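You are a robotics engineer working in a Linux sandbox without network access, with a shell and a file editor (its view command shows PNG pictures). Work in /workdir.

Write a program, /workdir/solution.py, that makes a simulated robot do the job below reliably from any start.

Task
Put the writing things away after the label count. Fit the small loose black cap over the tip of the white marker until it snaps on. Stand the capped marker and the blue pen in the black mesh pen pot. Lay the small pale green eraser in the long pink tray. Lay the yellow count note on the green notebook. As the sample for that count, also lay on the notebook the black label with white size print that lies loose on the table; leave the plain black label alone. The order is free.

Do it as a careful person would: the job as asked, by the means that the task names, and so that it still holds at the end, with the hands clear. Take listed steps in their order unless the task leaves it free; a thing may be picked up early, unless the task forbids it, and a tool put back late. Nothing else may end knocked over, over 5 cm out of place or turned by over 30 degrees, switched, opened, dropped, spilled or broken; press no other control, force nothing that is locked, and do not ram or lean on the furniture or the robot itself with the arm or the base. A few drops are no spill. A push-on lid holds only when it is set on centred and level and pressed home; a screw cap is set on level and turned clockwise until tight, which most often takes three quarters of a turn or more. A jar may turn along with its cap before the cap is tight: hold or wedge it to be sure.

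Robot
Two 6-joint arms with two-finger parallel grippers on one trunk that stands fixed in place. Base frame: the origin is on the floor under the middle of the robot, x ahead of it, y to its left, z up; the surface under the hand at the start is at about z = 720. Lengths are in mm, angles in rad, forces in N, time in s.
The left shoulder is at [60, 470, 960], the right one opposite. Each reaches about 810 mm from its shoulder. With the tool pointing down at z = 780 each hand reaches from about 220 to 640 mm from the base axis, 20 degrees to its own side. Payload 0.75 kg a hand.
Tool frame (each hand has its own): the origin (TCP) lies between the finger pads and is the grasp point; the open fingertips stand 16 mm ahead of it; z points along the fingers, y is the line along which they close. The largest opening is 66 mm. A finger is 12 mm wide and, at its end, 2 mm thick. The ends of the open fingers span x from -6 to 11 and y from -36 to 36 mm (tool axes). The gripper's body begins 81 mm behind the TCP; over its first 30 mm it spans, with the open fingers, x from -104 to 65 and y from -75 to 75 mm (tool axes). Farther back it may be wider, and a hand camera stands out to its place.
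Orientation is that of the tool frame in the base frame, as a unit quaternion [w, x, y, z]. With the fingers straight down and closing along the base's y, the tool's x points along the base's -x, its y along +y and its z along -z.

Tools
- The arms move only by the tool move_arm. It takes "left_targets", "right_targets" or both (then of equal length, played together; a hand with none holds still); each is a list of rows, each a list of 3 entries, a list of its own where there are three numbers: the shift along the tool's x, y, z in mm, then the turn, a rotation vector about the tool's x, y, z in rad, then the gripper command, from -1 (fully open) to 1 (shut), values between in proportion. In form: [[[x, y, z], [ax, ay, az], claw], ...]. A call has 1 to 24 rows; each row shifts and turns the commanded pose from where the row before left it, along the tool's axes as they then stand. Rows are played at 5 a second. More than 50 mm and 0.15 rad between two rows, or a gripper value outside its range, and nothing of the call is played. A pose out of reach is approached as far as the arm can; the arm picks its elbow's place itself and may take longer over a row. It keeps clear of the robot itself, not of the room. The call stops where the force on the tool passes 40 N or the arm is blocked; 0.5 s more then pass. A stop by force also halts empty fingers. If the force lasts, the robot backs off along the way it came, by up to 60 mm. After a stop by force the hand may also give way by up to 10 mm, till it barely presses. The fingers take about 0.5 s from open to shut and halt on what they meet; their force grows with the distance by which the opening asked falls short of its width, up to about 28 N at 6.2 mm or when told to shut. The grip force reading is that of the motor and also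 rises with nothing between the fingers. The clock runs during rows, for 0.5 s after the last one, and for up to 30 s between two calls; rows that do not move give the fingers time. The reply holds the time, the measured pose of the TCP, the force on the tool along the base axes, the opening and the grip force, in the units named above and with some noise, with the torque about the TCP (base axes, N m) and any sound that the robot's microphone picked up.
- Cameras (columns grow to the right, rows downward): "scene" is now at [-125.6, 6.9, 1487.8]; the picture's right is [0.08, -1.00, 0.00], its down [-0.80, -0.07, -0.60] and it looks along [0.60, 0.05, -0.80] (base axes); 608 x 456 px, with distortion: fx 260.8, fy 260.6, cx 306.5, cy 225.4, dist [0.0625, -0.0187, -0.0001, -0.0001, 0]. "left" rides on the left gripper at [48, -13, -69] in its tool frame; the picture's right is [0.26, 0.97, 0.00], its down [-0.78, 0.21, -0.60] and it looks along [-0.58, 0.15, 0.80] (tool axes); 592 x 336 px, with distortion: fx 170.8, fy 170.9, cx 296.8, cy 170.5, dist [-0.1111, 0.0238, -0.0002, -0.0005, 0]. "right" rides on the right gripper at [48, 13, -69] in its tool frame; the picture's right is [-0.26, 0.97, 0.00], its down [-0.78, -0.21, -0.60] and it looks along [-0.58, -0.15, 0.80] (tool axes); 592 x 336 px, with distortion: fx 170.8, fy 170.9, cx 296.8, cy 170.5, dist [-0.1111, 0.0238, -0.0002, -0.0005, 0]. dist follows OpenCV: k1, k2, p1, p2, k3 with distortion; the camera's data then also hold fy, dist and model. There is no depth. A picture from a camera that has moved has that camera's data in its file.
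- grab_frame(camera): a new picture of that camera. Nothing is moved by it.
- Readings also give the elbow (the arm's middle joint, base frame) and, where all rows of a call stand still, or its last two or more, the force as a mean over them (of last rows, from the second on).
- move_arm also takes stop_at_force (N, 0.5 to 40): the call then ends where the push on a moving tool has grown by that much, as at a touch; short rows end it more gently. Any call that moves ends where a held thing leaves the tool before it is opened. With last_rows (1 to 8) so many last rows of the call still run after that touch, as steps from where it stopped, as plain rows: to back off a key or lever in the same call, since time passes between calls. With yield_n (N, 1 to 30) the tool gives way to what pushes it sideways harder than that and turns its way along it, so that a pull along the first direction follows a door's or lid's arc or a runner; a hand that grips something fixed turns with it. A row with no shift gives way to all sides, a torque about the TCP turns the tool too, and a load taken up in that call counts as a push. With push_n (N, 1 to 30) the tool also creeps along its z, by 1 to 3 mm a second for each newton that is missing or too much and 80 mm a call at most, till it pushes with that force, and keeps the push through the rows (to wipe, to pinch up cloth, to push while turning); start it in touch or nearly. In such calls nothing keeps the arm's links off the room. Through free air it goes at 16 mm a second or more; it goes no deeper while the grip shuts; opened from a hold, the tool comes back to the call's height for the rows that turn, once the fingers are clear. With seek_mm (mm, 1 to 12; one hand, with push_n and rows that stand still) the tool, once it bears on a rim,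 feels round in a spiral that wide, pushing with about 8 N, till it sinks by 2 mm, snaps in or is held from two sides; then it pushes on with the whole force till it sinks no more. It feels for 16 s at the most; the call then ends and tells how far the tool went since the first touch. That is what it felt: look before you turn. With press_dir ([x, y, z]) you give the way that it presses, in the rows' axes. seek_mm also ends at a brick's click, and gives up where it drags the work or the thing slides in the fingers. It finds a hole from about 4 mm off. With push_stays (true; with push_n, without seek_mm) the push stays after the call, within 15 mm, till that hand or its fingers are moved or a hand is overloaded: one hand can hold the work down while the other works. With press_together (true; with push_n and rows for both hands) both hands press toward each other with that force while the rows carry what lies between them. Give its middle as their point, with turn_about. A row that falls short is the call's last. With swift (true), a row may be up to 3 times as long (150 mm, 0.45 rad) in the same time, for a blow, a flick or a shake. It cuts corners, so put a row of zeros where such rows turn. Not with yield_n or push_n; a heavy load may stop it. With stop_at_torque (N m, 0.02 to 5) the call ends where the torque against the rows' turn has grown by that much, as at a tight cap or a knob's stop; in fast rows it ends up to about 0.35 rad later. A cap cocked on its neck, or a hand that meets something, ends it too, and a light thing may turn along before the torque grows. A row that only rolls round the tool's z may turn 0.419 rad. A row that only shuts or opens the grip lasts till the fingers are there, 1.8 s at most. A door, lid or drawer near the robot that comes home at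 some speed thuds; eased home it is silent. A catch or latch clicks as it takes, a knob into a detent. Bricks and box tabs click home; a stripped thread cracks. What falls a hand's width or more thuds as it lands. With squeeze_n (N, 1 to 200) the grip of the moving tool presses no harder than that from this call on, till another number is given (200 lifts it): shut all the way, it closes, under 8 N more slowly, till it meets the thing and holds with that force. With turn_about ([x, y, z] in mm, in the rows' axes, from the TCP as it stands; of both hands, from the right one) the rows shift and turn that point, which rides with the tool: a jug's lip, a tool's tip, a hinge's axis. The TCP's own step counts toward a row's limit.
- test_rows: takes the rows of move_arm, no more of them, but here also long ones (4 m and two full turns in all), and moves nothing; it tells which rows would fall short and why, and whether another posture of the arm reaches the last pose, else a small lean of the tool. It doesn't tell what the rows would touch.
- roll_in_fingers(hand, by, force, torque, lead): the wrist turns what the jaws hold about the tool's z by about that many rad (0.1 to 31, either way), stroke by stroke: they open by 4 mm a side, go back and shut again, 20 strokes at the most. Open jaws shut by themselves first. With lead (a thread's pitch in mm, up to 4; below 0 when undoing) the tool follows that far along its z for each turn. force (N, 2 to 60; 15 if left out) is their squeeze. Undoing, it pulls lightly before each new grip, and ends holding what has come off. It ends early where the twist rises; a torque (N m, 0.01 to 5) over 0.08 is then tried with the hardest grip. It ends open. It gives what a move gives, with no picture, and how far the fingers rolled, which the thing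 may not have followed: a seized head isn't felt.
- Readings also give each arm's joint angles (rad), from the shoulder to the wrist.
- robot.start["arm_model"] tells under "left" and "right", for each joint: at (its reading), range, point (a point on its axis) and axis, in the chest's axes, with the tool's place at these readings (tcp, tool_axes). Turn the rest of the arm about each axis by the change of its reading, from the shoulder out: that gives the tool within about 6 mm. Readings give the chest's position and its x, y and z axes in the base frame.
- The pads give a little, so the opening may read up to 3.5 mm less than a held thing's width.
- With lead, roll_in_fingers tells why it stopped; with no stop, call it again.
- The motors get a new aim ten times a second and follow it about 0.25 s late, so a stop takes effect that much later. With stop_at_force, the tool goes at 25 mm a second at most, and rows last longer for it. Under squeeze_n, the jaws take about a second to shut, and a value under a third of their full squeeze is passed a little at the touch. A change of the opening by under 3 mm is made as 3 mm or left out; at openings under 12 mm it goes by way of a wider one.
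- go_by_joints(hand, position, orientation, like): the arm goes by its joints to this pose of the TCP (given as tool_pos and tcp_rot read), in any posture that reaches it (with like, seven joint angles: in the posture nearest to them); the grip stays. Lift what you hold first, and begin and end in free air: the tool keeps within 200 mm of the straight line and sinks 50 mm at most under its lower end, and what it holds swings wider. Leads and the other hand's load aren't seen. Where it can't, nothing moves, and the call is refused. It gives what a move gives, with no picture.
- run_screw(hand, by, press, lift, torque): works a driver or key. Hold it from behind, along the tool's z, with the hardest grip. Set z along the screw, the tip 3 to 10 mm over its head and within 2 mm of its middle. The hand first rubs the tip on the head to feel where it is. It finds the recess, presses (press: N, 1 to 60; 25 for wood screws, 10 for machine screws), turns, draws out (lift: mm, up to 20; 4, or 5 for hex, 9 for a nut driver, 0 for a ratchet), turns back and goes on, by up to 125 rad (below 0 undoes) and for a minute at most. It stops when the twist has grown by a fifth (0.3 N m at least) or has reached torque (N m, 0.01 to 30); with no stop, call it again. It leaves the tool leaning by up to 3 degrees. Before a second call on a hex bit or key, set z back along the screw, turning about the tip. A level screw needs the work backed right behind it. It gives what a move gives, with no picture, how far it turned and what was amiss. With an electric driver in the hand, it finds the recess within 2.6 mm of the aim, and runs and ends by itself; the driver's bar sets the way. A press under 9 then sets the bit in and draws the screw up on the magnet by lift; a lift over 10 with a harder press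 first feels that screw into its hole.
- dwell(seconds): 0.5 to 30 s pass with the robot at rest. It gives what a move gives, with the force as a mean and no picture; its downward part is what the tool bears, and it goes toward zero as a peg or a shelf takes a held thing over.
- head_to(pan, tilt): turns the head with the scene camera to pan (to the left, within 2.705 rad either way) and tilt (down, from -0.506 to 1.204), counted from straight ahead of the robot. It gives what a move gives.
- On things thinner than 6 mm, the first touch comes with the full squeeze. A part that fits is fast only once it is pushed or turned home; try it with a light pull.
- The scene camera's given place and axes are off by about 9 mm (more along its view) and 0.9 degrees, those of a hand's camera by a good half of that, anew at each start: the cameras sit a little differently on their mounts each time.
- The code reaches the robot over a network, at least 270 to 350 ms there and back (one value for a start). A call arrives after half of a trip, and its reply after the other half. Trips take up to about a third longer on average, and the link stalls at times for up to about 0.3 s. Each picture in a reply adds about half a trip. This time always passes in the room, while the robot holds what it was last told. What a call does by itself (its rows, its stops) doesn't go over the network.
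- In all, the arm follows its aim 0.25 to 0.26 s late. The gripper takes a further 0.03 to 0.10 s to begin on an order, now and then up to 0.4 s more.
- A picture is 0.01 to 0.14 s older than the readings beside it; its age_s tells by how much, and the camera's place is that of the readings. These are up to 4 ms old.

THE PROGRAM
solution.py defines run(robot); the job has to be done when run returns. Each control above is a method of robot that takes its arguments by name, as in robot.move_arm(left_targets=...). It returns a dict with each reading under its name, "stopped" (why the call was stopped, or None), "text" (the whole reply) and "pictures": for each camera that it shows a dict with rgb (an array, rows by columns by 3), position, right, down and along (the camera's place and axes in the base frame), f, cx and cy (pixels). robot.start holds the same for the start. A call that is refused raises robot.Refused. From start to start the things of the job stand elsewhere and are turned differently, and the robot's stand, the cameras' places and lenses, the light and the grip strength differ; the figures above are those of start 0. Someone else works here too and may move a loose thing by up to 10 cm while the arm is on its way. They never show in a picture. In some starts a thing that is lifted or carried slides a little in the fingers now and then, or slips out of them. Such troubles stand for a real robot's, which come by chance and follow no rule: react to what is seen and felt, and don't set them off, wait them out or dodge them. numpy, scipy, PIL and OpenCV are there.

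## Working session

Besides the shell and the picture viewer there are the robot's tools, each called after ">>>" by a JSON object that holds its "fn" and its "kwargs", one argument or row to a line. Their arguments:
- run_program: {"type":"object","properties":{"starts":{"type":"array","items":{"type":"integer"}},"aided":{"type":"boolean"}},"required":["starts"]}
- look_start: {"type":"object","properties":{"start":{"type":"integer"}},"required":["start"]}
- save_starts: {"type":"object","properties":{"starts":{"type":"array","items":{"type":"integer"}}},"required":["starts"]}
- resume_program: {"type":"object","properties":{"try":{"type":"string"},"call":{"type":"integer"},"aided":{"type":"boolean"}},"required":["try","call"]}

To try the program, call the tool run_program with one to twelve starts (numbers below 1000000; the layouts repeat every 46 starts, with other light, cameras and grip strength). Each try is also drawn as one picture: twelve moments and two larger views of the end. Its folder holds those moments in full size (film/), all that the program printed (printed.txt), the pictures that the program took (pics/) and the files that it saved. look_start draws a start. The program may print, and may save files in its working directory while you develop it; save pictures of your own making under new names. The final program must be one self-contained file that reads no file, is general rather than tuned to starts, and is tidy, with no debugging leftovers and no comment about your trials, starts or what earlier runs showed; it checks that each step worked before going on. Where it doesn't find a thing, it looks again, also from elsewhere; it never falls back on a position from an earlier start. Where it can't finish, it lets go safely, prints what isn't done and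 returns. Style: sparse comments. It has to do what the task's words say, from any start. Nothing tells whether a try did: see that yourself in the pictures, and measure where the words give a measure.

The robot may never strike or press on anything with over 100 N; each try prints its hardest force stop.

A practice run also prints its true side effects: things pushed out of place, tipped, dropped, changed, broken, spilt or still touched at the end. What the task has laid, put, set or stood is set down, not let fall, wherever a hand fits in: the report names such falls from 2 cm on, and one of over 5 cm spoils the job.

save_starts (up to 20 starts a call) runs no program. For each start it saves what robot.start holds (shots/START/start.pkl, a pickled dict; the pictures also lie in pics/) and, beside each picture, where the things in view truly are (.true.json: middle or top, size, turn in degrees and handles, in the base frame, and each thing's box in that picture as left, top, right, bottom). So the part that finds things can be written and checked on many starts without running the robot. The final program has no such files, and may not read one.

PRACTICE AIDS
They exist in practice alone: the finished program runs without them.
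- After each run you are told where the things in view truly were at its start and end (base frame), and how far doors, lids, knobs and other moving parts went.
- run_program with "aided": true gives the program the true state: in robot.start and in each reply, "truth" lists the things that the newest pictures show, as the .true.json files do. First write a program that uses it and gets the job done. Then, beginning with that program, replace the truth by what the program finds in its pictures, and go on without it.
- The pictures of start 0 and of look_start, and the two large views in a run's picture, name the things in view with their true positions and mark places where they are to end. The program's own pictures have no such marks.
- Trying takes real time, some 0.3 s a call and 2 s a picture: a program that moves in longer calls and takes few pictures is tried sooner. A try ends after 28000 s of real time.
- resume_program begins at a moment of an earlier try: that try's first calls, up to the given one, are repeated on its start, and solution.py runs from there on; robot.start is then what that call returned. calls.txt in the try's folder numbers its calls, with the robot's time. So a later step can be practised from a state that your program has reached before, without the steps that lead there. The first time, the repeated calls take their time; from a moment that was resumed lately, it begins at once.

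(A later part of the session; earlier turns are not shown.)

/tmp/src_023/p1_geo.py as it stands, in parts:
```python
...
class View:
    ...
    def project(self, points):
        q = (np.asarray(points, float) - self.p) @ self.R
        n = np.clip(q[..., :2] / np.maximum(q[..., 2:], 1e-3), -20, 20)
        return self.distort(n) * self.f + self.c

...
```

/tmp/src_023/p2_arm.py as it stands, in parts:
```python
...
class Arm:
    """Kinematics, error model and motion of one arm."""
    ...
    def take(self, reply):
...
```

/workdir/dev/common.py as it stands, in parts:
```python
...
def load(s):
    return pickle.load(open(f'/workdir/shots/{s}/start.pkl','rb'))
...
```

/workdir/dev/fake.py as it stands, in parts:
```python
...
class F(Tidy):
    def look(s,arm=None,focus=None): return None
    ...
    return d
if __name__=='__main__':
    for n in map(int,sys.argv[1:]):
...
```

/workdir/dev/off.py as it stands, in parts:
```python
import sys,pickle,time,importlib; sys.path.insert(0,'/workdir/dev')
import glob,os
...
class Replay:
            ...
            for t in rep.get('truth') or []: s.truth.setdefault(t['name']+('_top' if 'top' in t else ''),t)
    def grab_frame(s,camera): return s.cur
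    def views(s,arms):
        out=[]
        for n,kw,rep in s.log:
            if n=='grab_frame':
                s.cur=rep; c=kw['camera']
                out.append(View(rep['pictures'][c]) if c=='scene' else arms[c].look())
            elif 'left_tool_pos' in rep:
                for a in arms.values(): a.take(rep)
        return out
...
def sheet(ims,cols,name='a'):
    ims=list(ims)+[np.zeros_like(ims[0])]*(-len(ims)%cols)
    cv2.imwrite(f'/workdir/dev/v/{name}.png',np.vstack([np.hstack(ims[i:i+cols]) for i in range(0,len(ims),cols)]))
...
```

>>> {"fn": "run_program", "kwargs": {
  "starts": [0,1,4,9,11,16],
  "aided": true
}}

```text
start 0: the program ran to its end; ended at 427 s after 233 calls; force stops 1, the hardest at 40 N; side effects: none; picture: runs/024_start0/film.png
truly, at the start (base frame, mm): marker pen middle [464.0, -51.0, 727.0], turned -90.0 degrees; pen pot top [447.0, -298.0, 724.0], turned 97.0 degrees; pen middle [323.0, 41.0, 725.0], turned -172.0 degrees; eraser middle [372.0, -435.0, 723.0], turned 3.0 degrees; pen tray top [531.0, -348.0, 724.0], turned 89.0 degrees; count note middle [500.0, -40.0, 720.0], its own corners [[471.0, -27.0, 721.0], [486.0, -68.0, 720.0], [529.0, -53.0, 721.0], [515.0, -12.0, 721.0]], 100% lying open; notebook middle [412.0, 297.0, 726.0], turned 27.0 degrees; lone size label middle [460.0, -150.0, 721.0], its own corners [[446.0, -148.0, 721.0], [451.0, -161.0, 721.0], [474.0, -152.0, 721.0], [469.0, -139.0, 721.0]], 100% lying open; pen pot middle [447.0, -298.0, 769.0], turned 97.0 degrees; marker cap middle [339.0, -180.0, 736.0], turned -90.0 degrees; long pink tray middle [531.0, -348.0, 725.0], turned 89.0 degrees; xxxl size label middle [592.0, 82.0, 728.0], its own corners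 [[598.0, 94.0, 730.0], [586.0, 93.0, 725.0], [585.0, 70.0, 726.0], [598.0, 70.0, 733.0]], 100% lying open; tape tag middle [583.0, -140.0, 721.0], turned -72.0 degrees; square number 8 tub middle [650.0, 106.0, 756.0], turned -90.0 degrees; filled mailing bag middle [620.0, -513.0, 765.0]
truly, at the end (base frame, mm): marker pen middle [390.0, -110.0, 727.0], turned -91.0 degrees; pen pot top [447.0, -298.0, 724.0], turned 97.0 degrees; pen middle [398.0, 79.0, 724.0], turned -155.0 degrees; eraser middle [372.0, -435.0, 723.0], turned 3.0 degrees; pen tray top [531.0, -348.0, 724.0], turned 89.0 degrees; count note middle [477.0, 124.0, 724.0], its own corners [[451.0, 142.0, 727.0], [459.0, 99.0, 728.0], [503.0, 107.0, 720.0], [496.0, 150.0, 720.0]], 100% lying open; notebook middle [412.0, 297.0, 726.0], turned 27.0 degrees; lone size label middle [295.0, 217.0, 721.0], its own corners [[283.0, 212.0, 721.0], [294.0, 204.0, 721.0], [306.0, 223.0, 721.0], [294.0, 230.0, 721.0]], 100% lying open; xxxl size label middle [592.0, 82.0, 728.0], its own corners [[598.0, 94.0, 730.0], [586.0, 93.0, 725.0], [585.0, 70.0, 726.0], [598.0, 70.0, 733.0]], 100% lying open; xxxl size label middle [605.0, 136.0, 730.0], its own corners [[609.0, 122.0, 731.0], [618.0, 132.0, 733.0], [602.0, 149.0, 728.0], [592.0, 139.0, 728.0]], 100% lying open; xxxl size label middle [598.0, 74.0, 729.0], its own corners [[594.0, 87.0, 727.0], [607.0, 85.0, 731.0], [603.0, 61.0, 731.0], [590.0, 63.0, 728.0]], 100% lying open; xxxl size label middle [619.0, 57.0, 730.0], its own corners [[630.0, 66.0, 730.0], [632.0, 53.0, 730.0], [609.0, 48.0, 729.0], [606.0, 62.0, 731.0]], 100% lying open; xxxl size label middle [635.0, 136.0, 731.0], its own corners [[621.0, 137.0, 731.0], [629.0, 149.0, 732.0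], [649.0, 135.0, 731.0], [641.0, 124.0, 730.0]], 100% lying open; square number 8 tub middle [650.0, 106.0, 756.0], turned -90.0 degrees; xxxl size label middle [655.0, 96.0, 730.0], its own corners [[647.0, 85.0, 729.0], [642.0, 98.0, 728.0], [664.0, 107.0, 731.0], [669.0, 94.0, 733.0]], 100% lying open; xxxl size label middle [658.0, 121.0, 730.0], its own corners [[652.0, 133.0, 730.0], [645.0, 122.0, 727.0], [665.0, 109.0, 731.0], [672.0, 121.0, 732.0]], 100% lying open

start 1: the program ran to its end; ended at 462 s after 252 calls; force stops 0; side effects: none; picture: runs/024_start1/film.png
truly, at the start (base frame, mm): marker pen middle [414.0, -1.0, 727.0], turned -90.0 degrees; pen middle [254.0, -47.0, 725.0], turned -36.0 degrees; eraser middle [288.0, -375.0, 723.0], turned -33.0 degrees; pen tray top [470.0, -281.0, 724.0], turned 84.0 degrees; count note middle [450.0, 10.0, 720.0], its own corners [[421.0, 23.0, 721.0], [436.0, -18.0, 720.0], [479.0, -3.0, 721.0], [465.0, 38.0, 721.0]], 100% lying open; notebook middle [293.0, 278.0, 726.0], turned -131.0 degrees; lone size label middle [410.0, -100.0, 721.0], its own corners [[396.0, -98.0, 721.0], [401.0, -111.0, 721.0], [424.0, -102.0, 721.0], [419.0, -89.0, 721.0]], 100% lying open; long pink tray middle [470.0, -281.0, 725.0], turned 84.0 degrees; xxxl size label middle [542.0, 132.0, 728.0], its own corners [[548.0, 144.0, 730.0], [536.0, 144.0, 725.0], [535.0, 120.0, 726.0], [548.0, 120.0, 733.0]], 100% lying open; xxxl size label middle [548.0, 124.0, 729.0], its own corners [[544.0, 137.0, 727.0], [557.0, 135.0, 731.0], [553.0, 111.0, 731.0], [540.0, 113.0, 728.0]], 100% lying open; xxxl size label middle [556.0, 115.0, 727.0], its own corners [[565.0, 126.0, 728.0], [552.0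, 128.0, 726.0], [547.0, 105.0, 726.0], [560.0, 102.0, 727.0]], 100% lying open; xxxl size label middle [550.0, 164.0, 729.0], its own corners [[559.0, 174.0, 730.0], [545.0, 177.0, 729.0], [541.0, 153.0, 728.0], [554.0, 151.0, 730.0]], 100% lying open; xxxl size label middle [569.0, 107.0, 730.0], its own corners [[580.0, 117.0, 730.0], [582.0, 103.0, 730.0], [559.0, 98.0, 729.0], [556.0, 112.0, 731.0]], 100% lying open; xxxl size label middle [561.0, 157.0, 732.0], its own corners [[548.0, 155.0, 733.0], [557.0, 144.0, 734.0], [575.0, 160.0, 730.0], [565.0, 171.0, 731.0]], 100% lying open; xxxl size label middle [571.0, 125.0, 730.0], its own corners [[580.0, 136.0, 729.0], [585.0, 123.0, 729.0], [563.0, 115.0, 732.0], [558.0, 128.0, 731.0]], 100% lying open; filled mailing bag middle [570.0, -463.0, 765.0]
truly, at the end (base frame, mm): marker pen middle [359.0, -43.0, 727.0], turned -121.0 degrees; pen pot top [291.0, -198.0, 724.0], turned 174.0 degrees; pen middle [254.0, -47.0, 725.0], turned -36.0 degrees; eraser middle [288.0, -375.0, 723.0], turned -33.0 degrees; pen tray top [470.0, -281.0, 724.0], turned 84.0 degrees; count note middle [383.0, 112.0, 721.0], its own corners [[389.0, 81.0, 721.0], [414.0, 117.0, 721.0], [376.0, 143.0, 721.0], [351.0, 106.0, 720.0]], 100% lying open; notebook middle [293.0, 278.0, 726.0], turned -131.0 degrees; lone size label middle [277.0, 110.0, 722.0], its own corners [[264.0, 112.0, 721.0], [269.0, 99.0, 721.0], [290.0, 107.0, 721.0], [285.0, 121.0, 721.0]], 100% lying open; xxxl size label middle [542.0, 132.0, 728.0], its own corners [[548.0, 144.0, 730.0], [536.0, 144.0, 725.0], [535.0, 120.0, 726.0], [548.0, 120.0, 733.0]], 100% lying open; xxxl size label middle [555.0, 186.0, 730.0], its own corners [[559.0, 172.0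, 731.0], [568.0, 182.0, 733.0], [552.0, 199.0, 728.0], [542.0, 189.0, 728.0]], 100% lying open; xxxl size label middle [569.0, 107.0, 730.0], its own corners [[580.0, 117.0, 730.0], [582.0, 103.0, 730.0], [559.0, 98.0, 729.0], [556.0, 112.0, 731.0]], 100% lying open; xxxl size label middle [575.0, 171.0, 729.0], its own corners [[578.0, 184.0, 730.0], [565.0, 180.0, 731.0], [572.0, 157.0, 728.0], [585.0, 162.0, 727.0]], 100% lying open; xxxl size label middle [591.0, 106.0, 730.0], its own corners [[596.0, 119.0, 732.0], [604.0, 108.0, 731.0], [585.0, 94.0, 727.0], [577.0, 105.0, 729.0]], 100% lying open; xxxl size label middle [585.0, 186.0, 731.0], its own corners [[571.0, 187.0, 731.0], [579.0, 199.0, 732.0], [599.0, 185.0, 731.0], [591.0, 174.0, 730.0]], 100% lying open; square number 8 tub middle [599.0, 157.0, 756.0], turned -90.0 degrees; xxxl size label middle [607.0, 107.0, 732.0], its own corners [[612.0, 120.0, 735.0], [621.0, 109.0, 733.0], [602.0, 95.0, 730.0], [593.0, 106.0, 731.0]], 100% lying open

start 4: the program ran to its end; ended at 248 s after 131 calls; force stops 0; side effects: none; picture: runs/024_start4/film.png
truly, at the start (base frame, mm): marker pen middle [364.0, -1.0, 727.0], turned -90.0 degrees; pen pot top [331.0, -185.0, 724.0], turned -98.0 degrees; pen middle [225.0, -52.0, 725.0], turned -180.0 degrees; eraser middle [233.0, -240.0, 723.0], turned 125.0 degrees; pen tray top [415.0, -316.0, 724.0], turned 89.0 degrees; count note middle [400.0, 10.0, 720.0], its own corners [[371.0, 23.0, 721.0], [386.0, -18.0, 720.0], [429.0, -3.0, 721.0], [415.0, 38.0, 721.0]], 100% lying open; notebook middle [261.0, 254.0, 726.0], turned -80.0 degrees; lone size label middle [360.0, -100.0, 721.0], its own corners [[346.0, -98.0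, 721.0], [351.0, -111.0, 721.0], [374.0, -102.0, 721.0], [369.0, -89.0, 721.0]], 100% lying open; pen pot middle [331.0, -185.0, 769.0], turned -98.0 degrees; xxxl size label middle [492.0, 132.0, 728.0], its own corners [[498.0, 144.0, 730.0], [486.0, 143.0, 725.0], [485.0, 120.0, 726.0], [498.0, 120.0, 733.0]], 100% lying open; long pink tray middle [415.0, -316.0, 725.0], turned 89.0 degrees; xxxl size label middle [498.0, 124.0, 729.0], its own corners [[494.0, 137.0, 727.0], [507.0, 135.0, 731.0], [503.0, 111.0, 731.0], [490.0, 113.0, 728.0]], 100% lying open; marker cap middle [239.0, -130.0, 736.0], turned -90.0 degrees; xxxl size label middle [500.0, 164.0, 729.0], its own corners [[509.0, 174.0, 730.0], [495.0, 177.0, 729.0], [491.0, 153.0, 728.0], [504.0, 151.0, 730.0]], 100% lying open; xxxl size label middle [511.0, 157.0, 732.0], its own corners [[498.0, 155.0, 733.0], [507.0, 144.0, 734.0], [525.0, 160.0, 730.0], [515.0, 171.0, 731.0]], 100% lying open; xxxl size label middle [519.0, 107.0, 730.0], its own corners [[530.0, 116.0, 730.0], [532.0, 103.0, 730.0], [509.0, 98.0, 729.0], [506.0, 112.0, 731.0]], 100% lying open
truly, at the end (base frame, mm): marker pen middle [399.0, -66.0, 727.0], turned -61.0 degrees; pen pot top [331.0, -185.0, 724.0], turned -98.0 degrees; pen middle [225.0, -52.0, 725.0], turned -180.0 degrees; eraser middle [233.0, -240.0, 723.0], turned 125.0 degrees; pen tray top [415.0, -316.0, 724.0], turned 89.0 degrees; count note middle [298.0, 10.0, 721.0], its own corners [[324.0, 29.0, 722.0], [280.0, 37.0, 722.0], [272.0, -9.0, 720.0], [316.0, -16.0, 720.0]], 100% lying open; notebook middle [261.0, 254.0, 726.0], turned -80.0 degrees; lone size label middle [343.0, -51.0, 721.0], its own corners [[330.0, -49.0, 721.0], [334.0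, -62.0, 721.0], [357.0, -53.0, 721.0], [352.0, -40.0, 721.0]], 100% lying open; marker cap middle [239.0, -130.0, 736.0], turned -90.0 degrees; pen pot middle [331.0, -185.0, 769.0], turned -98.0 degrees; tape tag middle [483.0, -90.0, 721.0], turned -72.0 degrees; xxxl size label middle [492.0, 132.0, 728.0], its own corners [[498.0, 144.0, 730.0], [486.0, 143.0, 725.0], [485.0, 120.0, 726.0], [498.0, 120.0, 733.0]], 100% lying open; xxxl size label middle [498.0, 124.0, 729.0], its own corners [[494.0, 137.0, 727.0], [507.0, 135.0, 731.0], [503.0, 111.0, 731.0], [490.0, 113.0, 728.0]], 100% lying open; xxxl size label middle [506.0, 115.0, 727.0], its own corners [[515.0, 125.0, 728.0], [502.0, 128.0, 726.0], [497.0, 105.0, 726.0], [510.0, 102.0, 727.0]], 100% lying open; xxxl size label middle [509.0, 121.0, 728.0], its own corners [[502.0, 133.0, 727.0], [495.0, 121.0, 726.0], [515.0, 109.0, 728.0], [523.0, 121.0, 729.0]], 100% lying open; xxxl size label middle [519.0, 107.0, 730.0], its own corners [[530.0, 116.0, 730.0], [532.0, 103.0, 730.0], [509.0, 98.0, 729.0], [506.0, 112.0, 731.0]], 100% lying open

start 9: the program ran to its end; ended at 380 s after 224 calls; force stops 0; side effects: none; picture: runs/024_start9/film.png
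truly, at the start (base frame, mm): marker pen middle [414.0, 49.0, 727.0], turned -90.0 degrees; pen pot top [340.0, -219.0, 724.0], turned 81.0 degrees; pen middle [371.0, 0.0, 725.0], turned 166.0 degrees; eraser middle [291.0, -114.0, 723.0], turned -132.0 degrees; pen tray top [475.0, -235.0, 724.0], turned -90.0 degrees; count note middle [450.0, 60.0, 720.0], its own corners [[421.0, 73.0, 721.0], [436.0, 32.0, 720.0], [479.0, 47.0, 721.0], [465.0, 88.0, 721.0]], 100% lying open; notebook middle [289.0, 330.0, 726.0], turned -113.0 degrees; lone size label middle [410.0, -50.0, 721.0], its own corners [[396.0, -48.0, 721.0], [401.0, -61.0, 721.0], [424.0, -52.0, 721.0], [419.0, -39.0, 721.0]], 100% lying open; pen pot middle [340.0, -219.0, 769.0], turned 81.0 degrees; marker cap middle [289.0, -80.0, 736.0], turned -90.0 degrees; xxxl size label middle [542.0, 182.0, 728.0], its own corners [[548.0, 194.0, 730.0], [536.0, 193.0, 725.0], [535.0, 170.0, 726.0], [548.0, 170.0, 733.0]], 100% lying open; xxxl size label middle [555.0, 236.0, 730.0], its own corners [[559.0, 222.0, 731.0], [568.0, 232.0, 733.0], [552.0, 249.0, 728.0], [542.0, 239.0, 728.0]], 100% lying open; xxxl size label middle [569.0, 157.0, 730.0], its own corners [[580.0, 166.0, 730.0], [582.0, 153.0, 730.0], [559.0, 148.0, 729.0], [556.0, 162.0, 731.0]], 100% lying open; square number 8 tub middle [600.0, 206.0, 756.0], turned -90.0 degrees; xxxl size label middle [581.0, 184.0, 730.0], its own corners [[581.0, 198.0, 729.0], [593.0, 191.0, 728.0], [580.0, 170.0, 731.0], [568.0, 178.0, 732.0]], 100% lying open; xxxl size label middle [585.0, 236.0, 731.0], its own corners [[571.0, 237.0, 731.0], [579.0, 249.0, 732.0], [599.0, 235.0, 731.0], [591.0, 224.0, 730.0]], 100% lying open
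truly, at the end (base frame, mm): marker pen middle [304.0, -30.0, 727.0], turned -120.0 degrees; pen pot top [340.0, -219.0, 724.0], turned 81.0 degrees; pen middle [371.0, 0.0, 725.0], turned 166.0 degrees; eraser middle [291.0, -114.0, 723.0], turned -132.0 degrees; pen tray top [475.0, -235.0, 724.0], turned -90.0 degrees; count note middle [445.0, 89.0, 721.0], its own corners [[460.0, 61.0, 721.0], [474.0, 103.0, 722.0], [430.0, 118.0, 720.0], [416.0, 76.0, 720.0]], 100% lying open; notebook middle [289.0, 330.0, 726.0], turned -113.0 degrees; lone size label middle [424.0, 256.0, 721.0], its own corners [[414.0, 246.0, 721.0], [428.0, 243.0, 721.0], [432.0, 265.0, 722.0], [419.0, 268.0, 722.0]], 100% lying open; xxxl size label middle [548.0, 174.0, 729.0], its own corners [[544.0, 187.0, 727.0], [557.0, 185.0, 731.0], [553.0, 161.0, 731.0], [540.0, 163.0, 728.0]], 100% lying open; xxxl size label middle [542.0, 182.0, 728.0], its own corners [[548.0, 194.0, 730.0], [536.0, 193.0, 725.0], [535.0, 170.0, 726.0], [548.0, 170.0, 733.0]], 100% lying open; xxxl size label middle [569.0, 157.0, 730.0], its own corners [[580.0, 166.0, 730.0], [582.0, 153.0, 730.0], [559.0, 148.0, 729.0], [556.0, 162.0, 731.0]], 100% lying open; tape tag middle [533.0, -40.0, 721.0], turned -72.0 degrees; xxxl size label middle [591.0, 156.0, 730.0], its own corners [[596.0, 169.0, 732.0], [604.0, 158.0, 731.0], [585.0, 144.0, 727.0], [577.0, 155.0, 729.0]], 100% lying open; xxxl size label middle [567.0, 194.0, 729.0], its own corners [[574.0, 183.0, 728.0], [580.0, 195.0, 728.0], [559.0, 205.0, 730.0], [553.0, 193.0, 731.0]], 100% lying open; xxxl size label middle [550.0, 214.0, 729.0], its own corners [[559.0, 224.0, 730.0], [545.0, 227.0, 729.0], [541.0, 203.0, 728.0], [554.0, 201.0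, 730.0]], 100% lying open; xxxl size label middle [561.0, 207.0, 732.0], its own corners [[548.0, 205.0, 733.0], [557.0, 194.0, 734.0], [575.0, 210.0, 730.0], [565.0, 221.0, 731.0]], 100% lying open

start 11: the program ran to its end; ended at 430 s after 237 calls; force stops 0; side effects: none; picture: runs/024_start11/film.png
truly, at the start (base frame, mm): marker pen middle [464.0, -51.0, 727.0], turned -90.0 degrees; pen pot top [289.0, -277.0, 724.0], turned 14.0 degrees; pen middle [368.0, -130.0, 725.0], turned -7.0 degrees; eraser middle [279.0, -431.0, 723.0], turned -145.0 degrees; pen tray top [526.0, -335.0, 724.0], turned -90.0 degrees; count note middle [500.0, -40.0, 720.0], its own corners [[471.0, -27.0, 721.0], [486.0, -68.0, 720.0], [529.0, -53.0, 721.0], [515.0, -12.0, 721.0]], 100% lying open; notebook middle [425.0, 212.0, 726.0], turned 10.0 degrees; lone size label middle [460.0, -150.0, 721.0], its own corners [[446.0, -148.0, 721.0], [451.0, -161.0, 721.0], [474.0, -152.0, 721.0], [469.0, -139.0, 721.0]], 100% lying open; pen pot middle [289.0, -277.0, 769.0], turned 14.0 degrees; long pink tray middle [526.0, -335.0, 725.0], turned -90.0 degrees; marker cap middle [339.0, -180.0, 736.0], turned -90.0 degrees; filled mailing bag middle [620.0, -513.0, 765.0]; tape tag middle [583.0, -140.0, 721.0], turned -72.0 degrees; xxxl size label middle [592.0, 82.0, 728.0], its own corners [[598.0, 94.0, 730.0], [586.0, 94.0, 725.0], [585.0, 70.0, 726.0], [598.0, 70.0, 733.0]], 100% lying open; xxxl size label middle [598.0, 74.0, 729.0], its own corners [[594.0, 87.0, 727.0], [607.0, 85.0, 731.0], [603.0, 61.0, 731.0], [590.0, 63.0, 728.0]], 100% lying open; xxxl size label middle [606.0, 65.0, 727.0], its own corners [[615.0, 76.0, 728.0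], [602.0, 78.0, 726.0], [597.0, 55.0, 726.0], [610.0, 52.0, 727.0]], 100% lying open
truly, at the end (base frame, mm): marker pen middle [309.0, -69.0, 727.0], turned -91.0 degrees; pen pot top [289.0, -277.0, 724.0], turned 14.0 degrees; pen middle [368.0, -130.0, 725.0], turned -7.0 degrees; eraser middle [279.0, -431.0, 723.0], turned -145.0 degrees; pen tray top [526.0, -335.0, 724.0], turned -90.0 degrees; count note middle [368.0, 30.0, 720.0], its own corners [[395.0, 48.0, 721.0], [352.0, 57.0, 721.0], [342.0, 12.0, 720.0], [385.0, 3.0, 720.0]], 100% lying open; notebook middle [425.0, 212.0, 726.0], turned 10.0 degrees; lone size label middle [311.0, -9.0, 721.0], its own corners [[298.0, -7.0, 722.0], [303.0, -20.0, 722.0], [325.0, -12.0, 722.0], [319.0, 1.0, 722.0]], 100% lying open; marker cap middle [339.0, -180.0, 736.0], turned -90.0 degrees; xxxl size label middle [592.0, 82.0, 728.0], its own corners [[598.0, 94.0, 730.0], [586.0, 94.0, 725.0], [585.0, 70.0, 726.0], [598.0, 70.0, 733.0]], 100% lying open; xxxl size label middle [598.0, 74.0, 729.0], its own corners [[594.0, 87.0, 727.0], [607.0, 85.0, 731.0], [603.0, 61.0, 731.0], [590.0, 63.0, 728.0]], 100% lying open; xxxl size label middle [600.0, 114.0, 729.0], its own corners [[609.0, 124.0, 730.0], [595.0, 127.0, 729.0], [591.0, 103.0, 728.0], [604.0, 101.0, 730.0]], 100% lying open; xxxl size label middle [619.0, 57.0, 730.0], its own corners [[630.0, 67.0, 730.0], [632.0, 53.0, 730.0], [609.0, 48.0, 729.0], [606.0, 62.0, 731.0]], 100% lying open; xxxl size label middle [605.0, 136.0, 730.0], its own corners [[609.0, 122.0, 731.0], [618.0, 132.0, 733.0], [602.0, 149.0, 728.0], [592.0, 139.0, 728.0]], 100% lying open; tape tag middle [583.0, -140.0, 721.0], turned -72.0 degrees; xxxl size label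 middle [641.0, 56.0, 730.0], its own corners [[646.0, 69.0, 732.0], [654.0, 58.0, 731.0], [635.0, 44.0, 727.0], [627.0, 55.0, 729.0]], 100% lying open

start 16: the program ran to its end; ended at 94 s after 44 calls; force stops 0; side effects: none; picture: runs/024_start16/film.png
truly, at the start (base frame, mm): marker pen middle [414.0, -51.0, 727.0], turned -90.0 degrees; pen pot top [382.0, -324.0, 724.0], turned -95.0 degrees; pen middle [247.0, -59.0, 725.0], turned 179.0 degrees; eraser middle [349.0, -405.0, 723.0], turned 104.0 degrees; pen tray top [475.0, -335.0, 724.0], turned -90.0 degrees; count note middle [450.0, -40.0, 720.0], its own corners [[421.0, -27.0, 721.0], [436.0, -68.0, 720.0], [479.0, -53.0, 721.0], [465.0, -12.0, 721.0]], 100% lying open; notebook middle [353.0, 130.0, 726.0], turned -13.0 degrees; lone size label middle [410.0, -150.0, 721.0], its own corners [[396.0, -148.0, 721.0], [401.0, -161.0, 721.0], [424.0, -152.0, 721.0], [419.0, -139.0, 721.0]], 100% lying open; pen pot middle [382.0, -324.0, 769.0], turned -95.0 degrees; marker cap middle [289.0, -180.0, 736.0], turned -90.0 degrees; long pink tray middle [475.0, -335.0, 725.0], turned -90.0 degrees; tape tag middle [533.0, -140.0, 721.0], turned -72.0 degrees; filled mailing bag middle [570.0, -513.0, 765.0]; xxxl size label middle [542.0, 82.0, 728.0], its own corners [[548.0, 94.0, 730.0], [536.0, 93.0, 725.0], [535.0, 70.0, 726.0], [548.0, 70.0, 733.0]], 100% lying open; square number 8 tub middle [600.0, 106.0, 756.0], turned -90.0 degrees
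truly, at the end (base frame, mm): marker pen middle [368.0, -169.0, 727.0], turned -30.0 degrees; pen pot top [382.0, -324.0, 724.0], turned -95.0 degrees; pen middle [247.0, -59.0, 725.0], turned 179.0 degrees; eraser middle [349.0, -405.0, 723.0], turned 104.0 degrees; pen tray top [475.0, -335.0, 724.0], turned -90.0 degrees; count note middle [450.0, -40.0, 721.0], its own corners [[421.0, -27.0, 722.0], [436.0, -68.0, 722.0], [479.0, -53.0, 720.0], [465.0, -12.0, 720.0]], 100% lying open; notebook middle [353.0, 130.0, 726.0], turned -13.0 degrees; lone size label middle [311.0, -109.0, 721.0], its own corners [[297.0, -106.0, 721.0], [302.0, -119.0, 721.0], [324.0, -111.0, 721.0], [319.0, -98.0, 721.0]], 100% lying open; tape tag middle [533.0, -140.0, 721.0], turned -72.0 degrees; marker cap middle [289.0, -180.0, 736.0], turned -90.0 degrees; square number 8 tub middle [600.0, 106.0, 756.0], turned -90.0 degrees; blank label middle [669.0, -46.0, 725.0], its own corners [[681.0, -39.0, 726.0], [669.0, -32.0, 723.0], [657.0, -53.0, 725.0], [669.0, -60.0, 727.0]], 100% lying open; blank label middle [669.0, -43.0, 723.0], its own corners [[655.0, -42.0, 723.0], [661.0, -54.0, 724.0], [683.0, -44.0, 724.0], [677.0, -32.0, 723.0]], 100% lying open; blank label middle [682.0, -37.0, 722.0], its own corners [[696.0, -37.0, 722.0], [689.0, -25.0, 722.0], [668.0, -36.0, 721.0], [675.0, -48.0, 722.0]], 100% lying open; blank label middle [690.0, -32.0, 723.0], its own corners [[690.0, -46.0, 723.0], [702.0, -38.0, 723.0], [689.0, -18.0, 723.0], [677.0, -25.0, 723.0]], 100% lying open; blank label middle [690.0, -26.0, 725.0], its own corners [[700.0, -36.0, 726.0], [703.0, -22.0, 724.0], [680.0, -17.0, 724.0], [677.0, -30.0, 724.0]], 100% lying open
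```

```bash
cd /workdir; for s in 0 1 4 9 11 16; do echo == $s; grep -E "RESULT|FAIL|force|LIFT|!!|share" runs/024_start$s/dbg.txt | sed -E 's/before.*hump/hump/; s/ +/ /g' | cut -c1-150 | awk '/share/{sh=$3; next} /LIFT/{printf "%s w=%s sh=%s hump=%s ", $1,$5,sh,$NF; next} {print}'; done
```

```text
== 0
[43|0] w=20.6 sh=0.48205587 hump=0.0 [51|0] RESULT label 25 got True lifted True err 2.8 len 21.4 face 1 open 1.0 top 721.0 [721. 721. 721. 721.]
[66|133] w=32.4 sh=0.0 hump=0.0 [67|0] RESULT label 25 got False lifted False err 2.62 len 21.4 face 1 open 1.0 top 721.0 [721. 721. 721. 721.]
[80|155] w=33.4 sh=0.0 hump=0.0 [81|0] RESULT label 25 got False lifted False err 2.19 len 22.02 face 1 open 1.0 top 721.0 [721. 721. 721. 721.]
[95|177] w=32.6 sh=0.0 hump=0.0 [96|0] RESULT label 25 got False lifted False err 2.63 len 21.63 face 1 open 1.0 top 721.0 [721. 721. 721. 721.]
[111|202] w=32.6 sh=0.0 hump=0.0 [112|0] RESULT label 25 got False lifted False err 0.74 len 22.47 face 1 open 1.0 top 721.0 [721. 721. 721. 721.]
[155|292] STOP left stopped in row 2 (left hand): the force on the tool passed its limit at 40 N (the readings are from after the stop); the commanded
[169|314] w=51.8 sh=0.06696458 hump=2.0 [170|0] RESULT note 41 got False lifted False err 6.75 len 45.53 face 1 open 1.0 top 722.0 [722. 722. 720. 720.]
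[189|0] w=34.3 sh=1.0 hump=13.0 [197|0] RESULT note 41 got True lifted True err 4.08 len 46.7 face 1 open 1.0 top 721.0 [721. 721. 720. 720.]
[210|0] w=37.0 sh=1.0 hump=13.0 [220|0] RESULT note 41 got True lifted True err 2.64 len 46.02 face 1 open 1.0 top 721.0 [721. 721. 720. 720.]
[232|426] w=51.8 sh=0.096637264 hump=8.0 [233|0] RESULT note 41 got False lifted False err 7.83 len 45.43 face 1 open 1.0 top 728.0 [727. 728. 720. 720.]
== 1
[39|90] w=33.1 sh=0.0 hump=2.0 [40|0] RESULT label 25 got False lifted False err 3.0 len 22.47 face 1 open 1.0 top 723.0 [721. 721. 721. 721.]
[59|119] w=33.1 sh=0.0 hump=2.0 [60|0] RESULT label 25 got False lifted False err 1.05 len 22.47 face 1 open 1.0 top 723.0 [721. 721. 721. 721.]
[80|150] w=33.1 sh=0.0 hump=2.0 [81|0] RESULT label 25 got False lifted False err 5.96 len 23.77 face 1 open 1.0 top 723.0 [721. 721. 721. 721.]
[93|0] w=20.9 sh=0.9834498 hump=6.0 [100|0] RESULT label 25 got True lifted True err 7.15 len 23.09 face 1 open 1.0 top 723.0 [721. 721. 721. 721.]
[119|0] w=20.9 sh=0.947661 hump=6.0 [126|0] RESULT label 25 got True lifted True err 5.08 len 22.47 face 1 open 1.0 top 723.0 [721. 721. 721. 721.]
[184|0] w=36.7 sh=1.0 hump=17.0 [192|0] RESULT note 41 got True lifted True err 4.7 len 46.4 face 1 open 1.0 top 721.0 [721. 721. 720. 720.]
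[205|0] w=36.7 sh=1.0 hump=15.0 [212|0] RESULT note 41 got True lifted True err 7.44 len 45.62 face 1 open 1.0 top 721.0 [721. 721. 720. 720.]
[222|0] w=36.4 sh=1.0 hump=14.0 [229|0] RESULT note 41 got True lifted True err 4.84 len 46.18 face 1 open 1.0 top 721.0 [721. 721. 720. 720.]
[244|0] w=36.4 sh=1.0 hump=15.0 [252|0] RESULT note 41 got True lifted True err 3.16 len 46.04 face 1 open 1.0 top 721.0 [721. 721. 721. 720.]
== 4
[21|0] !! slide Blocked there is no way to slide the label
[21|0] FAIL there is no way to slide the label
[58|0] w=37.8 sh=0.99865794 hump=15.0 [66|0] RESULT note 41 got True lifted True err 8.63 len 46.27 face 1 open 1.0 top 722.0 [722. 722. 720. 720.]
[79|0] w=35.6 sh=1.0 hump=14.0 [87|0] RESULT note 41 got True lifted True err 2.18 len 46.01 face 1 open 1.0 top 722.0 [722. 722. 720. 720.]
[97|0] w=37.0 sh=1.0 hump=18.0 [105|0] RESULT note 41 got True lifted True err 2.46 len 45.44 face 1 open 1.0 top 722.0 [722. 722. 720. 720.]
[123|0] w=37.0 sh=1.0 hump=12.0 [131|0] RESULT note 41 got True lifted True err 4.1 len 46.73 face 1 open 1.0 top 722.0 [722. 722. 720. 720.]
== 9
[45|0] w=20.9 sh=0.48096564 hump=1.0 [53|0] RESULT label 25 got True lifted True err 3.33 len 23.77 face 1 open 1.0 top 721.0 [721. 721. 721. 721.]
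[64|0] w=20.9 sh=0.4470136 hump=0.0 [71|0] RESULT label 25 got True lifted True err 1.46 len 22.23 face 1 open 1.0 top 722.0 [721. 721. 722. 722.]
[87|160] w=33.1 sh=0.0 hump=1.0 [88|0] RESULT label 25 got False lifted False err 0.51 len 22.38 face 1 open 1.0 top 722.0 [721. 721. 722. 722.]
[106|187] w=33.1 sh=0.0 hump=1.0 [107|0] RESULT label 25 got False lifted False err 2.19 len 22.58 face 1 open 1.0 top 722.0 [721. 721. 722. 722.]
[120|208] w=33.1 sh=0.0 hump=1.0 [121|0] RESULT label 25 got False lifted False err 2.68 len 22.38 face 1 open 1.0 top 722.0 [721. 721. 722. 722.]
[152|0] w=37.1 sh=1.0 hump=12.0 [159|0] RESULT note 41 got True lifted True err 2.57 len 45.92 face 1 open 1.0 top 722.0 [722. 722. 720. 720.]
[172|0] w=36.7 sh=1.0 hump=13.0 [180|0] RESULT note 41 got True lifted True err 0.46 len 46.22 face 1 open 1.0 top 722.0 [722. 722. 720. 720.]
[191|0] w=37.1 sh=1.0 hump=11.0 [200|0] RESULT note 41 got True lifted True err 3.4 len 46.14 face 1 open 1.0 top 722.0 [722. 722. 720. 720.]
[216|0] w=36.4 sh=0.9989929 hump=18.0 [224|0] RESULT note 41 got True lifted True err 1.7 len 46.53 face 1 open 1.0 top 722.0 [721. 722. 720. 720.]
== 11
[64|0] w=23.0 sh=0.65352416 hump=1.0 [71|0] RESULT label 25 got True lifted True err 3.88 len 22.36 face 1 open 1.0 top 722.0 [722. 722. 722. 722.]
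[85|0] w=21.1 sh=0.40360093 hump=4.0 [92|0] RESULT label 25 got True lifted True err 3.28 len 22.85 face 1 open 1.0 top 722.0 [722. 722. 722. 722.]
[105|198] w=33.4 sh=0.0 hump=0.0 [106|0] RESULT label 25 got False lifted False err 2.06 len 22.85 face 1 open 1.0 top 722.0 [722. 722. 722. 722.]
[122|223] w=33.1 sh=0.0 hump=0.0 [123|0] RESULT label 25 got False lifted False err 1.59 len 22.47 face 1 open 1.0 top 722.0 [722. 722. 722. 722.]
[141|251] w=33.1 sh=0.0 hump=0.0 [142|0] RESULT label 25 got False lifted False err 5.88 len 23.41 face 1 open 1.0 top 722.0 [722. 722. 722. 722.]
[193|0] w=36.5 sh=1.0 hump=14.0 [202|0] RESULT note 41 got True lifted True err 5.53 len 45.72 face 1 open 1.0 top 721.0 [721. 721. 720. 720.]
[225|0] w=36.5 sh=1.0 hump=14.0 [233|0] RESULT note 41 got True lifted True err 2.37 len 46.11 face 1 open 1.0 top 721.0 [721. 721. 720. 720.]
[235|0] FAIL the note isn't where it was
== 16
[20|0] !! slide Blocked there is no way to slide the label
[20|0] FAIL there is no way to slide the label
[42|0] !! slide Trouble the note isn't where it was
[42|0] FAIL the note isn't where it was
```

```bash
cd /workdir; sed -n 1,60p runs/024_start0/dbg.txt | cut -c1-260; echo ...; grep -n -B12 -A12 "force on the tool" runs/024_start0/dbg.txt | cut -c1-220
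```

```text
[8|25] slide
[10|0]  refind 0.6 label [ 462.1 -150.6  720.3] yaw 21 up 0 m 0.91 true [460.0, -150.0, 721.0]
[16|40]  lowered right p [ 461.9 -151.1  723.2] lean 1 w 9.8 g 0.0 F [-7.6 -5.4  3.1] miss [-0.2 -0.5  0.7]
[22|0]  refind 0.63 label [317.3 -14.6 720.3] yaw 20 up 0 m 0.89 true [316.0, -13.0, 721.0]
[27|0] refind 1.42 label [318.1 -13.4 720.3] yaw 20 up 0 m 0.86 true [316.0, -13.0, 721.0]
[35|82] lowered left p [317.3 -12.2 720.9] lean 1 w 33.1 g 0.0 F [-4.2  8.8  3.7] miss [-0.8  1.2 -1.1]
[37|85] roll 0.14 [-0.  -0.1 -3. ]
[43|0] share 0.48205587
[43|0] LIFT label 25 20.6 way 1 before [721. 721. 721. 721.] 721.0 [[8, -10, -2], [-6, -10, -2], [-5, 8, -2], [9, 8, -2]] 1 hump 0.0
[43|0] set_down left label
[50|108] set left p [292.4 206.8 776.9] lean 0 w 32.6 g 0.1 F [  3.2  -2.7 -10.1]
[51|0] RESULT label 25 got True lifted True err 2.8 len 21.4 face 1 open 1.0 top 721.0 [721. 721. 721. 721.]
[53|0] refind 2.13 label [292.5 208.3 720.3] yaw -130 up 0 m 0.71 true [289.0, 208.0, 721.0]
[57|118] lowered left p [292.7 208.8 722.5] lean 0 w 32.6 g 0.1 F [-5.5  6.2  6.9] miss [0.2 0.5 0.5]
[58|120] roll -0.23 [-0.9  0.8 -2.6]
[63|0] share 0.0
[66|133] LIFT label 25 32.4 way 1 before [721. 721. 721. 721.] 721.0 [[7, -9, 30], [-7, -9, 30], [-6, 13, 30], [7, 13, 30]] 1 hump 0.0
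[67|0] RESULT label 25 got False lifted False err 2.62 len 21.4 face 1 open 1.0 top 721.0 [721. 721. 721. 721.]
[69|0] refind 1.93 label [294.7 211.4 720.3] yaw -130 up 0 m 0.71 true [292.0, 211.0, 721.0]
[71|140] lowered left p [294.4 211.4 722.9] lean 0 w 32.4 g 0.0 F [-8.   7.7  6.4] miss [-0.3 -0.1  0.9]
[72|141] roll -0.1 [-0.8  0.8 -2.8]
[77|0] share 0.0
[80|155] LIFT label 25 33.4 way 1 before [721. 721. 721. 721.] 721.0 [[7, -10, 29], [-6, -10, 29], [-6, 12, 29], [8, 12, 29]] 1 hump 0.0
[81|0] RESULT label 25 got False lifted False err 2.19 len 22.02 face 1 open 1.0 top 721.0 [721. 721. 721. 721.]
[83|0] refind 1.94 label [296.2 214.1 720.3] yaw 50 up 0 m 0.72 true [293.0, 214.0, 721.0]
[86|162] lowered left p [296.7 213.6 722.7] lean 0 w 33.4 g 0.1 F [-7.3  6.4  6.3] miss [ 0.4 -0.5  0.7]
[87|164] roll -0.03 [ 1.2 -0.7 -2.8]
[92|0] share 0.0
[95|177] LIFT label 25 32.6 way 1 before [721. 721. 721. 721.] 721.0 [[8, -10, 31], [-6, -10, 31], [-4, 12, 31], [10, 12, 31]] 1 hump 0.0
[96|0] RESULT label 25 got False lifted False err 2.63 len 21.63 face 1 open 1.0 top 721.0 [721. 721. 721. 721.]
[98|0] refind 2.1 label [297.3 217.  720.3] yaw -126 up 0 m 0.72 true [294.0, 217.0, 721.0]
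[101|186] lowered left p [296.9 216.6 723.2] lean 1 w 32.6 g 0.0 F [-4.6  3.6  7.6] miss [-0.4 -0.4  1.2]
[103|189] roll 0.09 [-0.5  0.8 -2.7]
[108|0] share 0.0
[111|202] LIFT label 25 32.6 way 1 before [721. 721. 721. 721.] 721.0 [[7, -12, 30], [-6, -12, 30], [-5, 10, 30], [9, 9, 30]] 1 hump 0.0
[112|0] RESULT label 25 got False lifted False err 0.74 len 22.47 face 1 open 1.0 top 721.0 [721. 721. 721. 721.]
[112|0] pick right marker
[116|0]  refind 1.45 marker [466.9 -50.9 726.7] yaw -0 up 0 m 0.94 true [464.0, -51.0, 727.0]
[120|221]  lowered right p [468.3 -51.2 723.1] lean 10 w 30.0 g 0.1 F [-10.7 -12.1   5.6] miss [ 0.2 -0.3 -0.3]
[123|226]  holding right True 12.0
[123|226] picked right p [468.3 -50.1 754. ] lean 10 w 12.0 g 27.6 F [19.2 21.1 -8.6]
[123|226] set_down right marker
[130|240] set right p [ 394.3 -109.2  779.4] lean 11 w 23.3 g 0.1 F [ 5.7  5.9 -8.5]
[130|240] slide
[132|0]  refind 2.41 note [502.3 -42.6 720.3] yaw 21 up 0 m 0.97 true [500.0, -42.0, 721.0]
[137|254]  lowered right p [502.7 -39.1 724.8] lean 30 w 18.2 g 0.0 F [-5.4 -4.3  4.7] miss [-0.1  0.5 -0.2]
[143|0]  refind 2.17 note [438.   61.2 720.3] yaw 21 up 0 m 0.85 true [436.0, 62.0, 720.0]
[148|0] refind 0.28 note [437.8  61.3 720.3] yaw 21 up 0 m 0.81 true [436.0, 62.0, 720.0]
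[152|287] lowered left p [439.   58.8 728.6] lean 1 w 51.8 g 0.9 F [-11.6  11.1  18.4] miss [ 1.2 -2.5  6.6]
[155|292] STOP left stopped in row 2 (left hand): the force on the tool passed its limit at 40 N (the readings are from after the stop); the commanded pose is now the measured one
[156|293] roll -0.83 [ 2.5 -3.9  7.4]
[157|295] roll 0.49 [ 1.1 -0.   5.9]
[158|296] roll -0.11 [0.8 0.2 6.5]
[166|0] share 0.06696458
[169|314] LIFT note 41 51.8 way 0 before [720. 721. 721. 720.] 721.0 [[25, 10, 33], [14, -33, 33], [-30, -23, 35], [-20, 20, 35]] 1 hump 2.0
[170|0] RESULT note 41 got False lifted False err 6.75 len 45.53 face 1 open 1.0 top 722.0 [722. 722. 720. 720.]
[173|0] refind 1.04 note [444.2  56.3 720.3] yaw -146 up 0 m 0.84 true [441.0, 57.0, 721.0]
[180|333] lowered left p [444.8  55.8 723. ] lean 0 w 51.6 g 0.0 F [-13.1  14.2   6.1] miss [ 0.6 -0.5  1. ]
[181|335] roll -0.28 [-0.6  0.7 -2.7]
[182|336] roll 0.17 [-1.3  1.5 -2.9]
...
38-[116|0]  refind 1.45 marker [466.9 -50.9 726.7] yaw -0 up 0 m 0.94 true [464.0, -51.0, 727.0]
39-[120|221]  lowered right p [468.3 -51.2 723.1] lean 10 w 30.0 g 0.1 F [-10.7 -12.1   5.6] miss [ 0.2 -0.3 -0.3]
40-[123|226]  holding right True 12.0
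41-[123|226] picked right p [468.3 -50.1 754. ] lean 10 w 12.0 g 27.6 F [19.2 21.1 -8.6]
42-[123|226] set_down right marker
43-[130|240] set right p [ 394.3 -109.2  779.4] lean 11 w 23.3 g 0.1 F [ 5.7  5.9 -8.5]
44-[130|240] slide
45-[132|0]  refind 2.41 note [502.3 -42.6 720.3] yaw 21 up 0 m 0.97 true [500.0, -42.0, 721.0]
46-[137|254]  lowered right p [502.7 -39.1 724.8] lean 30 w 18.2 g 0.0 F [-5.4 -4.3  4.7] miss [-0.1  0.5 -0.2]
47-[143|0]  refind 2.17 note [438.   61.2 720.3] yaw 21 up 0 m 0.85 true [436.0, 62.0, 720.0]
48-[148|0] refind 0.28 note [437.8  61.3 720.3] yaw 21 up 0 m 0.81 true [436.0, 62.0, 720.0]
49-[152|287] lowered left p [439.   58.8 728.6] lean 1 w 51.8 g 0.9 F [-11.6  11.1  18.4] miss [ 1.2 -2.5  6.6]
50:[155|292] STOP left stopped in row 2 (left hand): the force on the tool passed its limit at 40 N (the readings are from after the stop); the commanded pose is now the measured one
51-[156|293] roll -0.83 [ 2.5 -3.9  7.4]
52-[157|295] roll 0.49 [ 1.1 -0.   5.9]
53-[158|296] roll -0.11 [0.8 0.2 6.5]
54-[166|0] share 0.06696458
55-[169|314] LIFT note 41 51.8 way 0 before [720. 721. 721. 720.] 721.0 [[25, 10, 33], [14, -33, 33], [-30, -23, 35], [-20, 20, 35]] 1 hump 2.0
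56-[170|0] RESULT note 41 got False lifted False err 6.75 len 45.53 face 1 open 1.0 top 722.0 [722. 722. 720. 720.]
57-[173|0] refind 1.04 note [444.2  56.3 720.3] yaw -146 up 0 m 0.84 true [441.0, 57.0, 721.0]
58-[180|333] lowered left p [444.8  55.8 723. ] lean 0 w 51.6 g 0.0 F [-13.1  14.2   6.1] miss [ 0.6 -0.5  1. ]
59-[181|335] roll -0.28 [-0.6  0.7 -2.7]
60-[182|336] roll 0.17 [-1.3  1.5 -2.9]
61-[189|0] share 1.0
62-[189|0] LIFT note 41 34.3 way 0 before [722. 722. 720. 720.] 722.0 [[-23, -18, -2], [-23, 17, -2], [24, 16, -2], [22, -19, -2]] 1 hump 13.0
```

```bash
cd /workdir; cat > /tmp/lab.py <<'E'
import sys; sys.path.insert(0,'/workdir/dev')
from off import *
def frames(run):
    r=Replay(run); s=run.split('start')[1]; c=pickle.load(open(f'/workdir/dev/005_start{s}.cal','rb')); A={k:Arm(r,k) for k in('left','right')}
    for k,a in A.items(): a.errors,a.mount=c[k]
    out={}
    for i,(n,kw,rep) in enumerate(r.log):
        if n=='grab_frame' and kw['camera'] in A:
            r.cur=rep; v=A[kw['camera']].look(); v.T={t['name']:t for t in rep['truth']}; v.G=c['gauge']; out[i+1]=v
        elif 'left_tool_pos' in rep:
            for a in A.values(): a.take(rep)
    return out
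def zoom(v,name,tag,h=22,size=200):
    p=np.array(v.T[name]['centre'])+v.G; c=v.project(p); s=size/2/h
    M=np.array([[s,0,size/2-s*c[0]],[0,s,size/2-s*c[1]]]); im=cv2.warpAffine(v.rgb[...,::-1],M,(size,size),flags=cv2.INTER_CUBIC)
    cv2.putText(im,tag,(2,12),0,.4,(0,255,255)); return im
if __name__=='__main__':
    ims=[]
    for run in sys.argv[1:]:
        F=frames(run); row=[zoom(v,'lone size label',f'{run[4:]} {k}',30) for k,v in F.items() if 'lone size label' in v.T and v.arm.side=='left'][:8]
        ims+=row+[np.zeros_like(row[0])]*(8-len(row))
    sheet(ims,8)
E
python3 /tmp/lab.py 024_start0 024_start1 024_start9 024_start11
```

```text
(no output)
```

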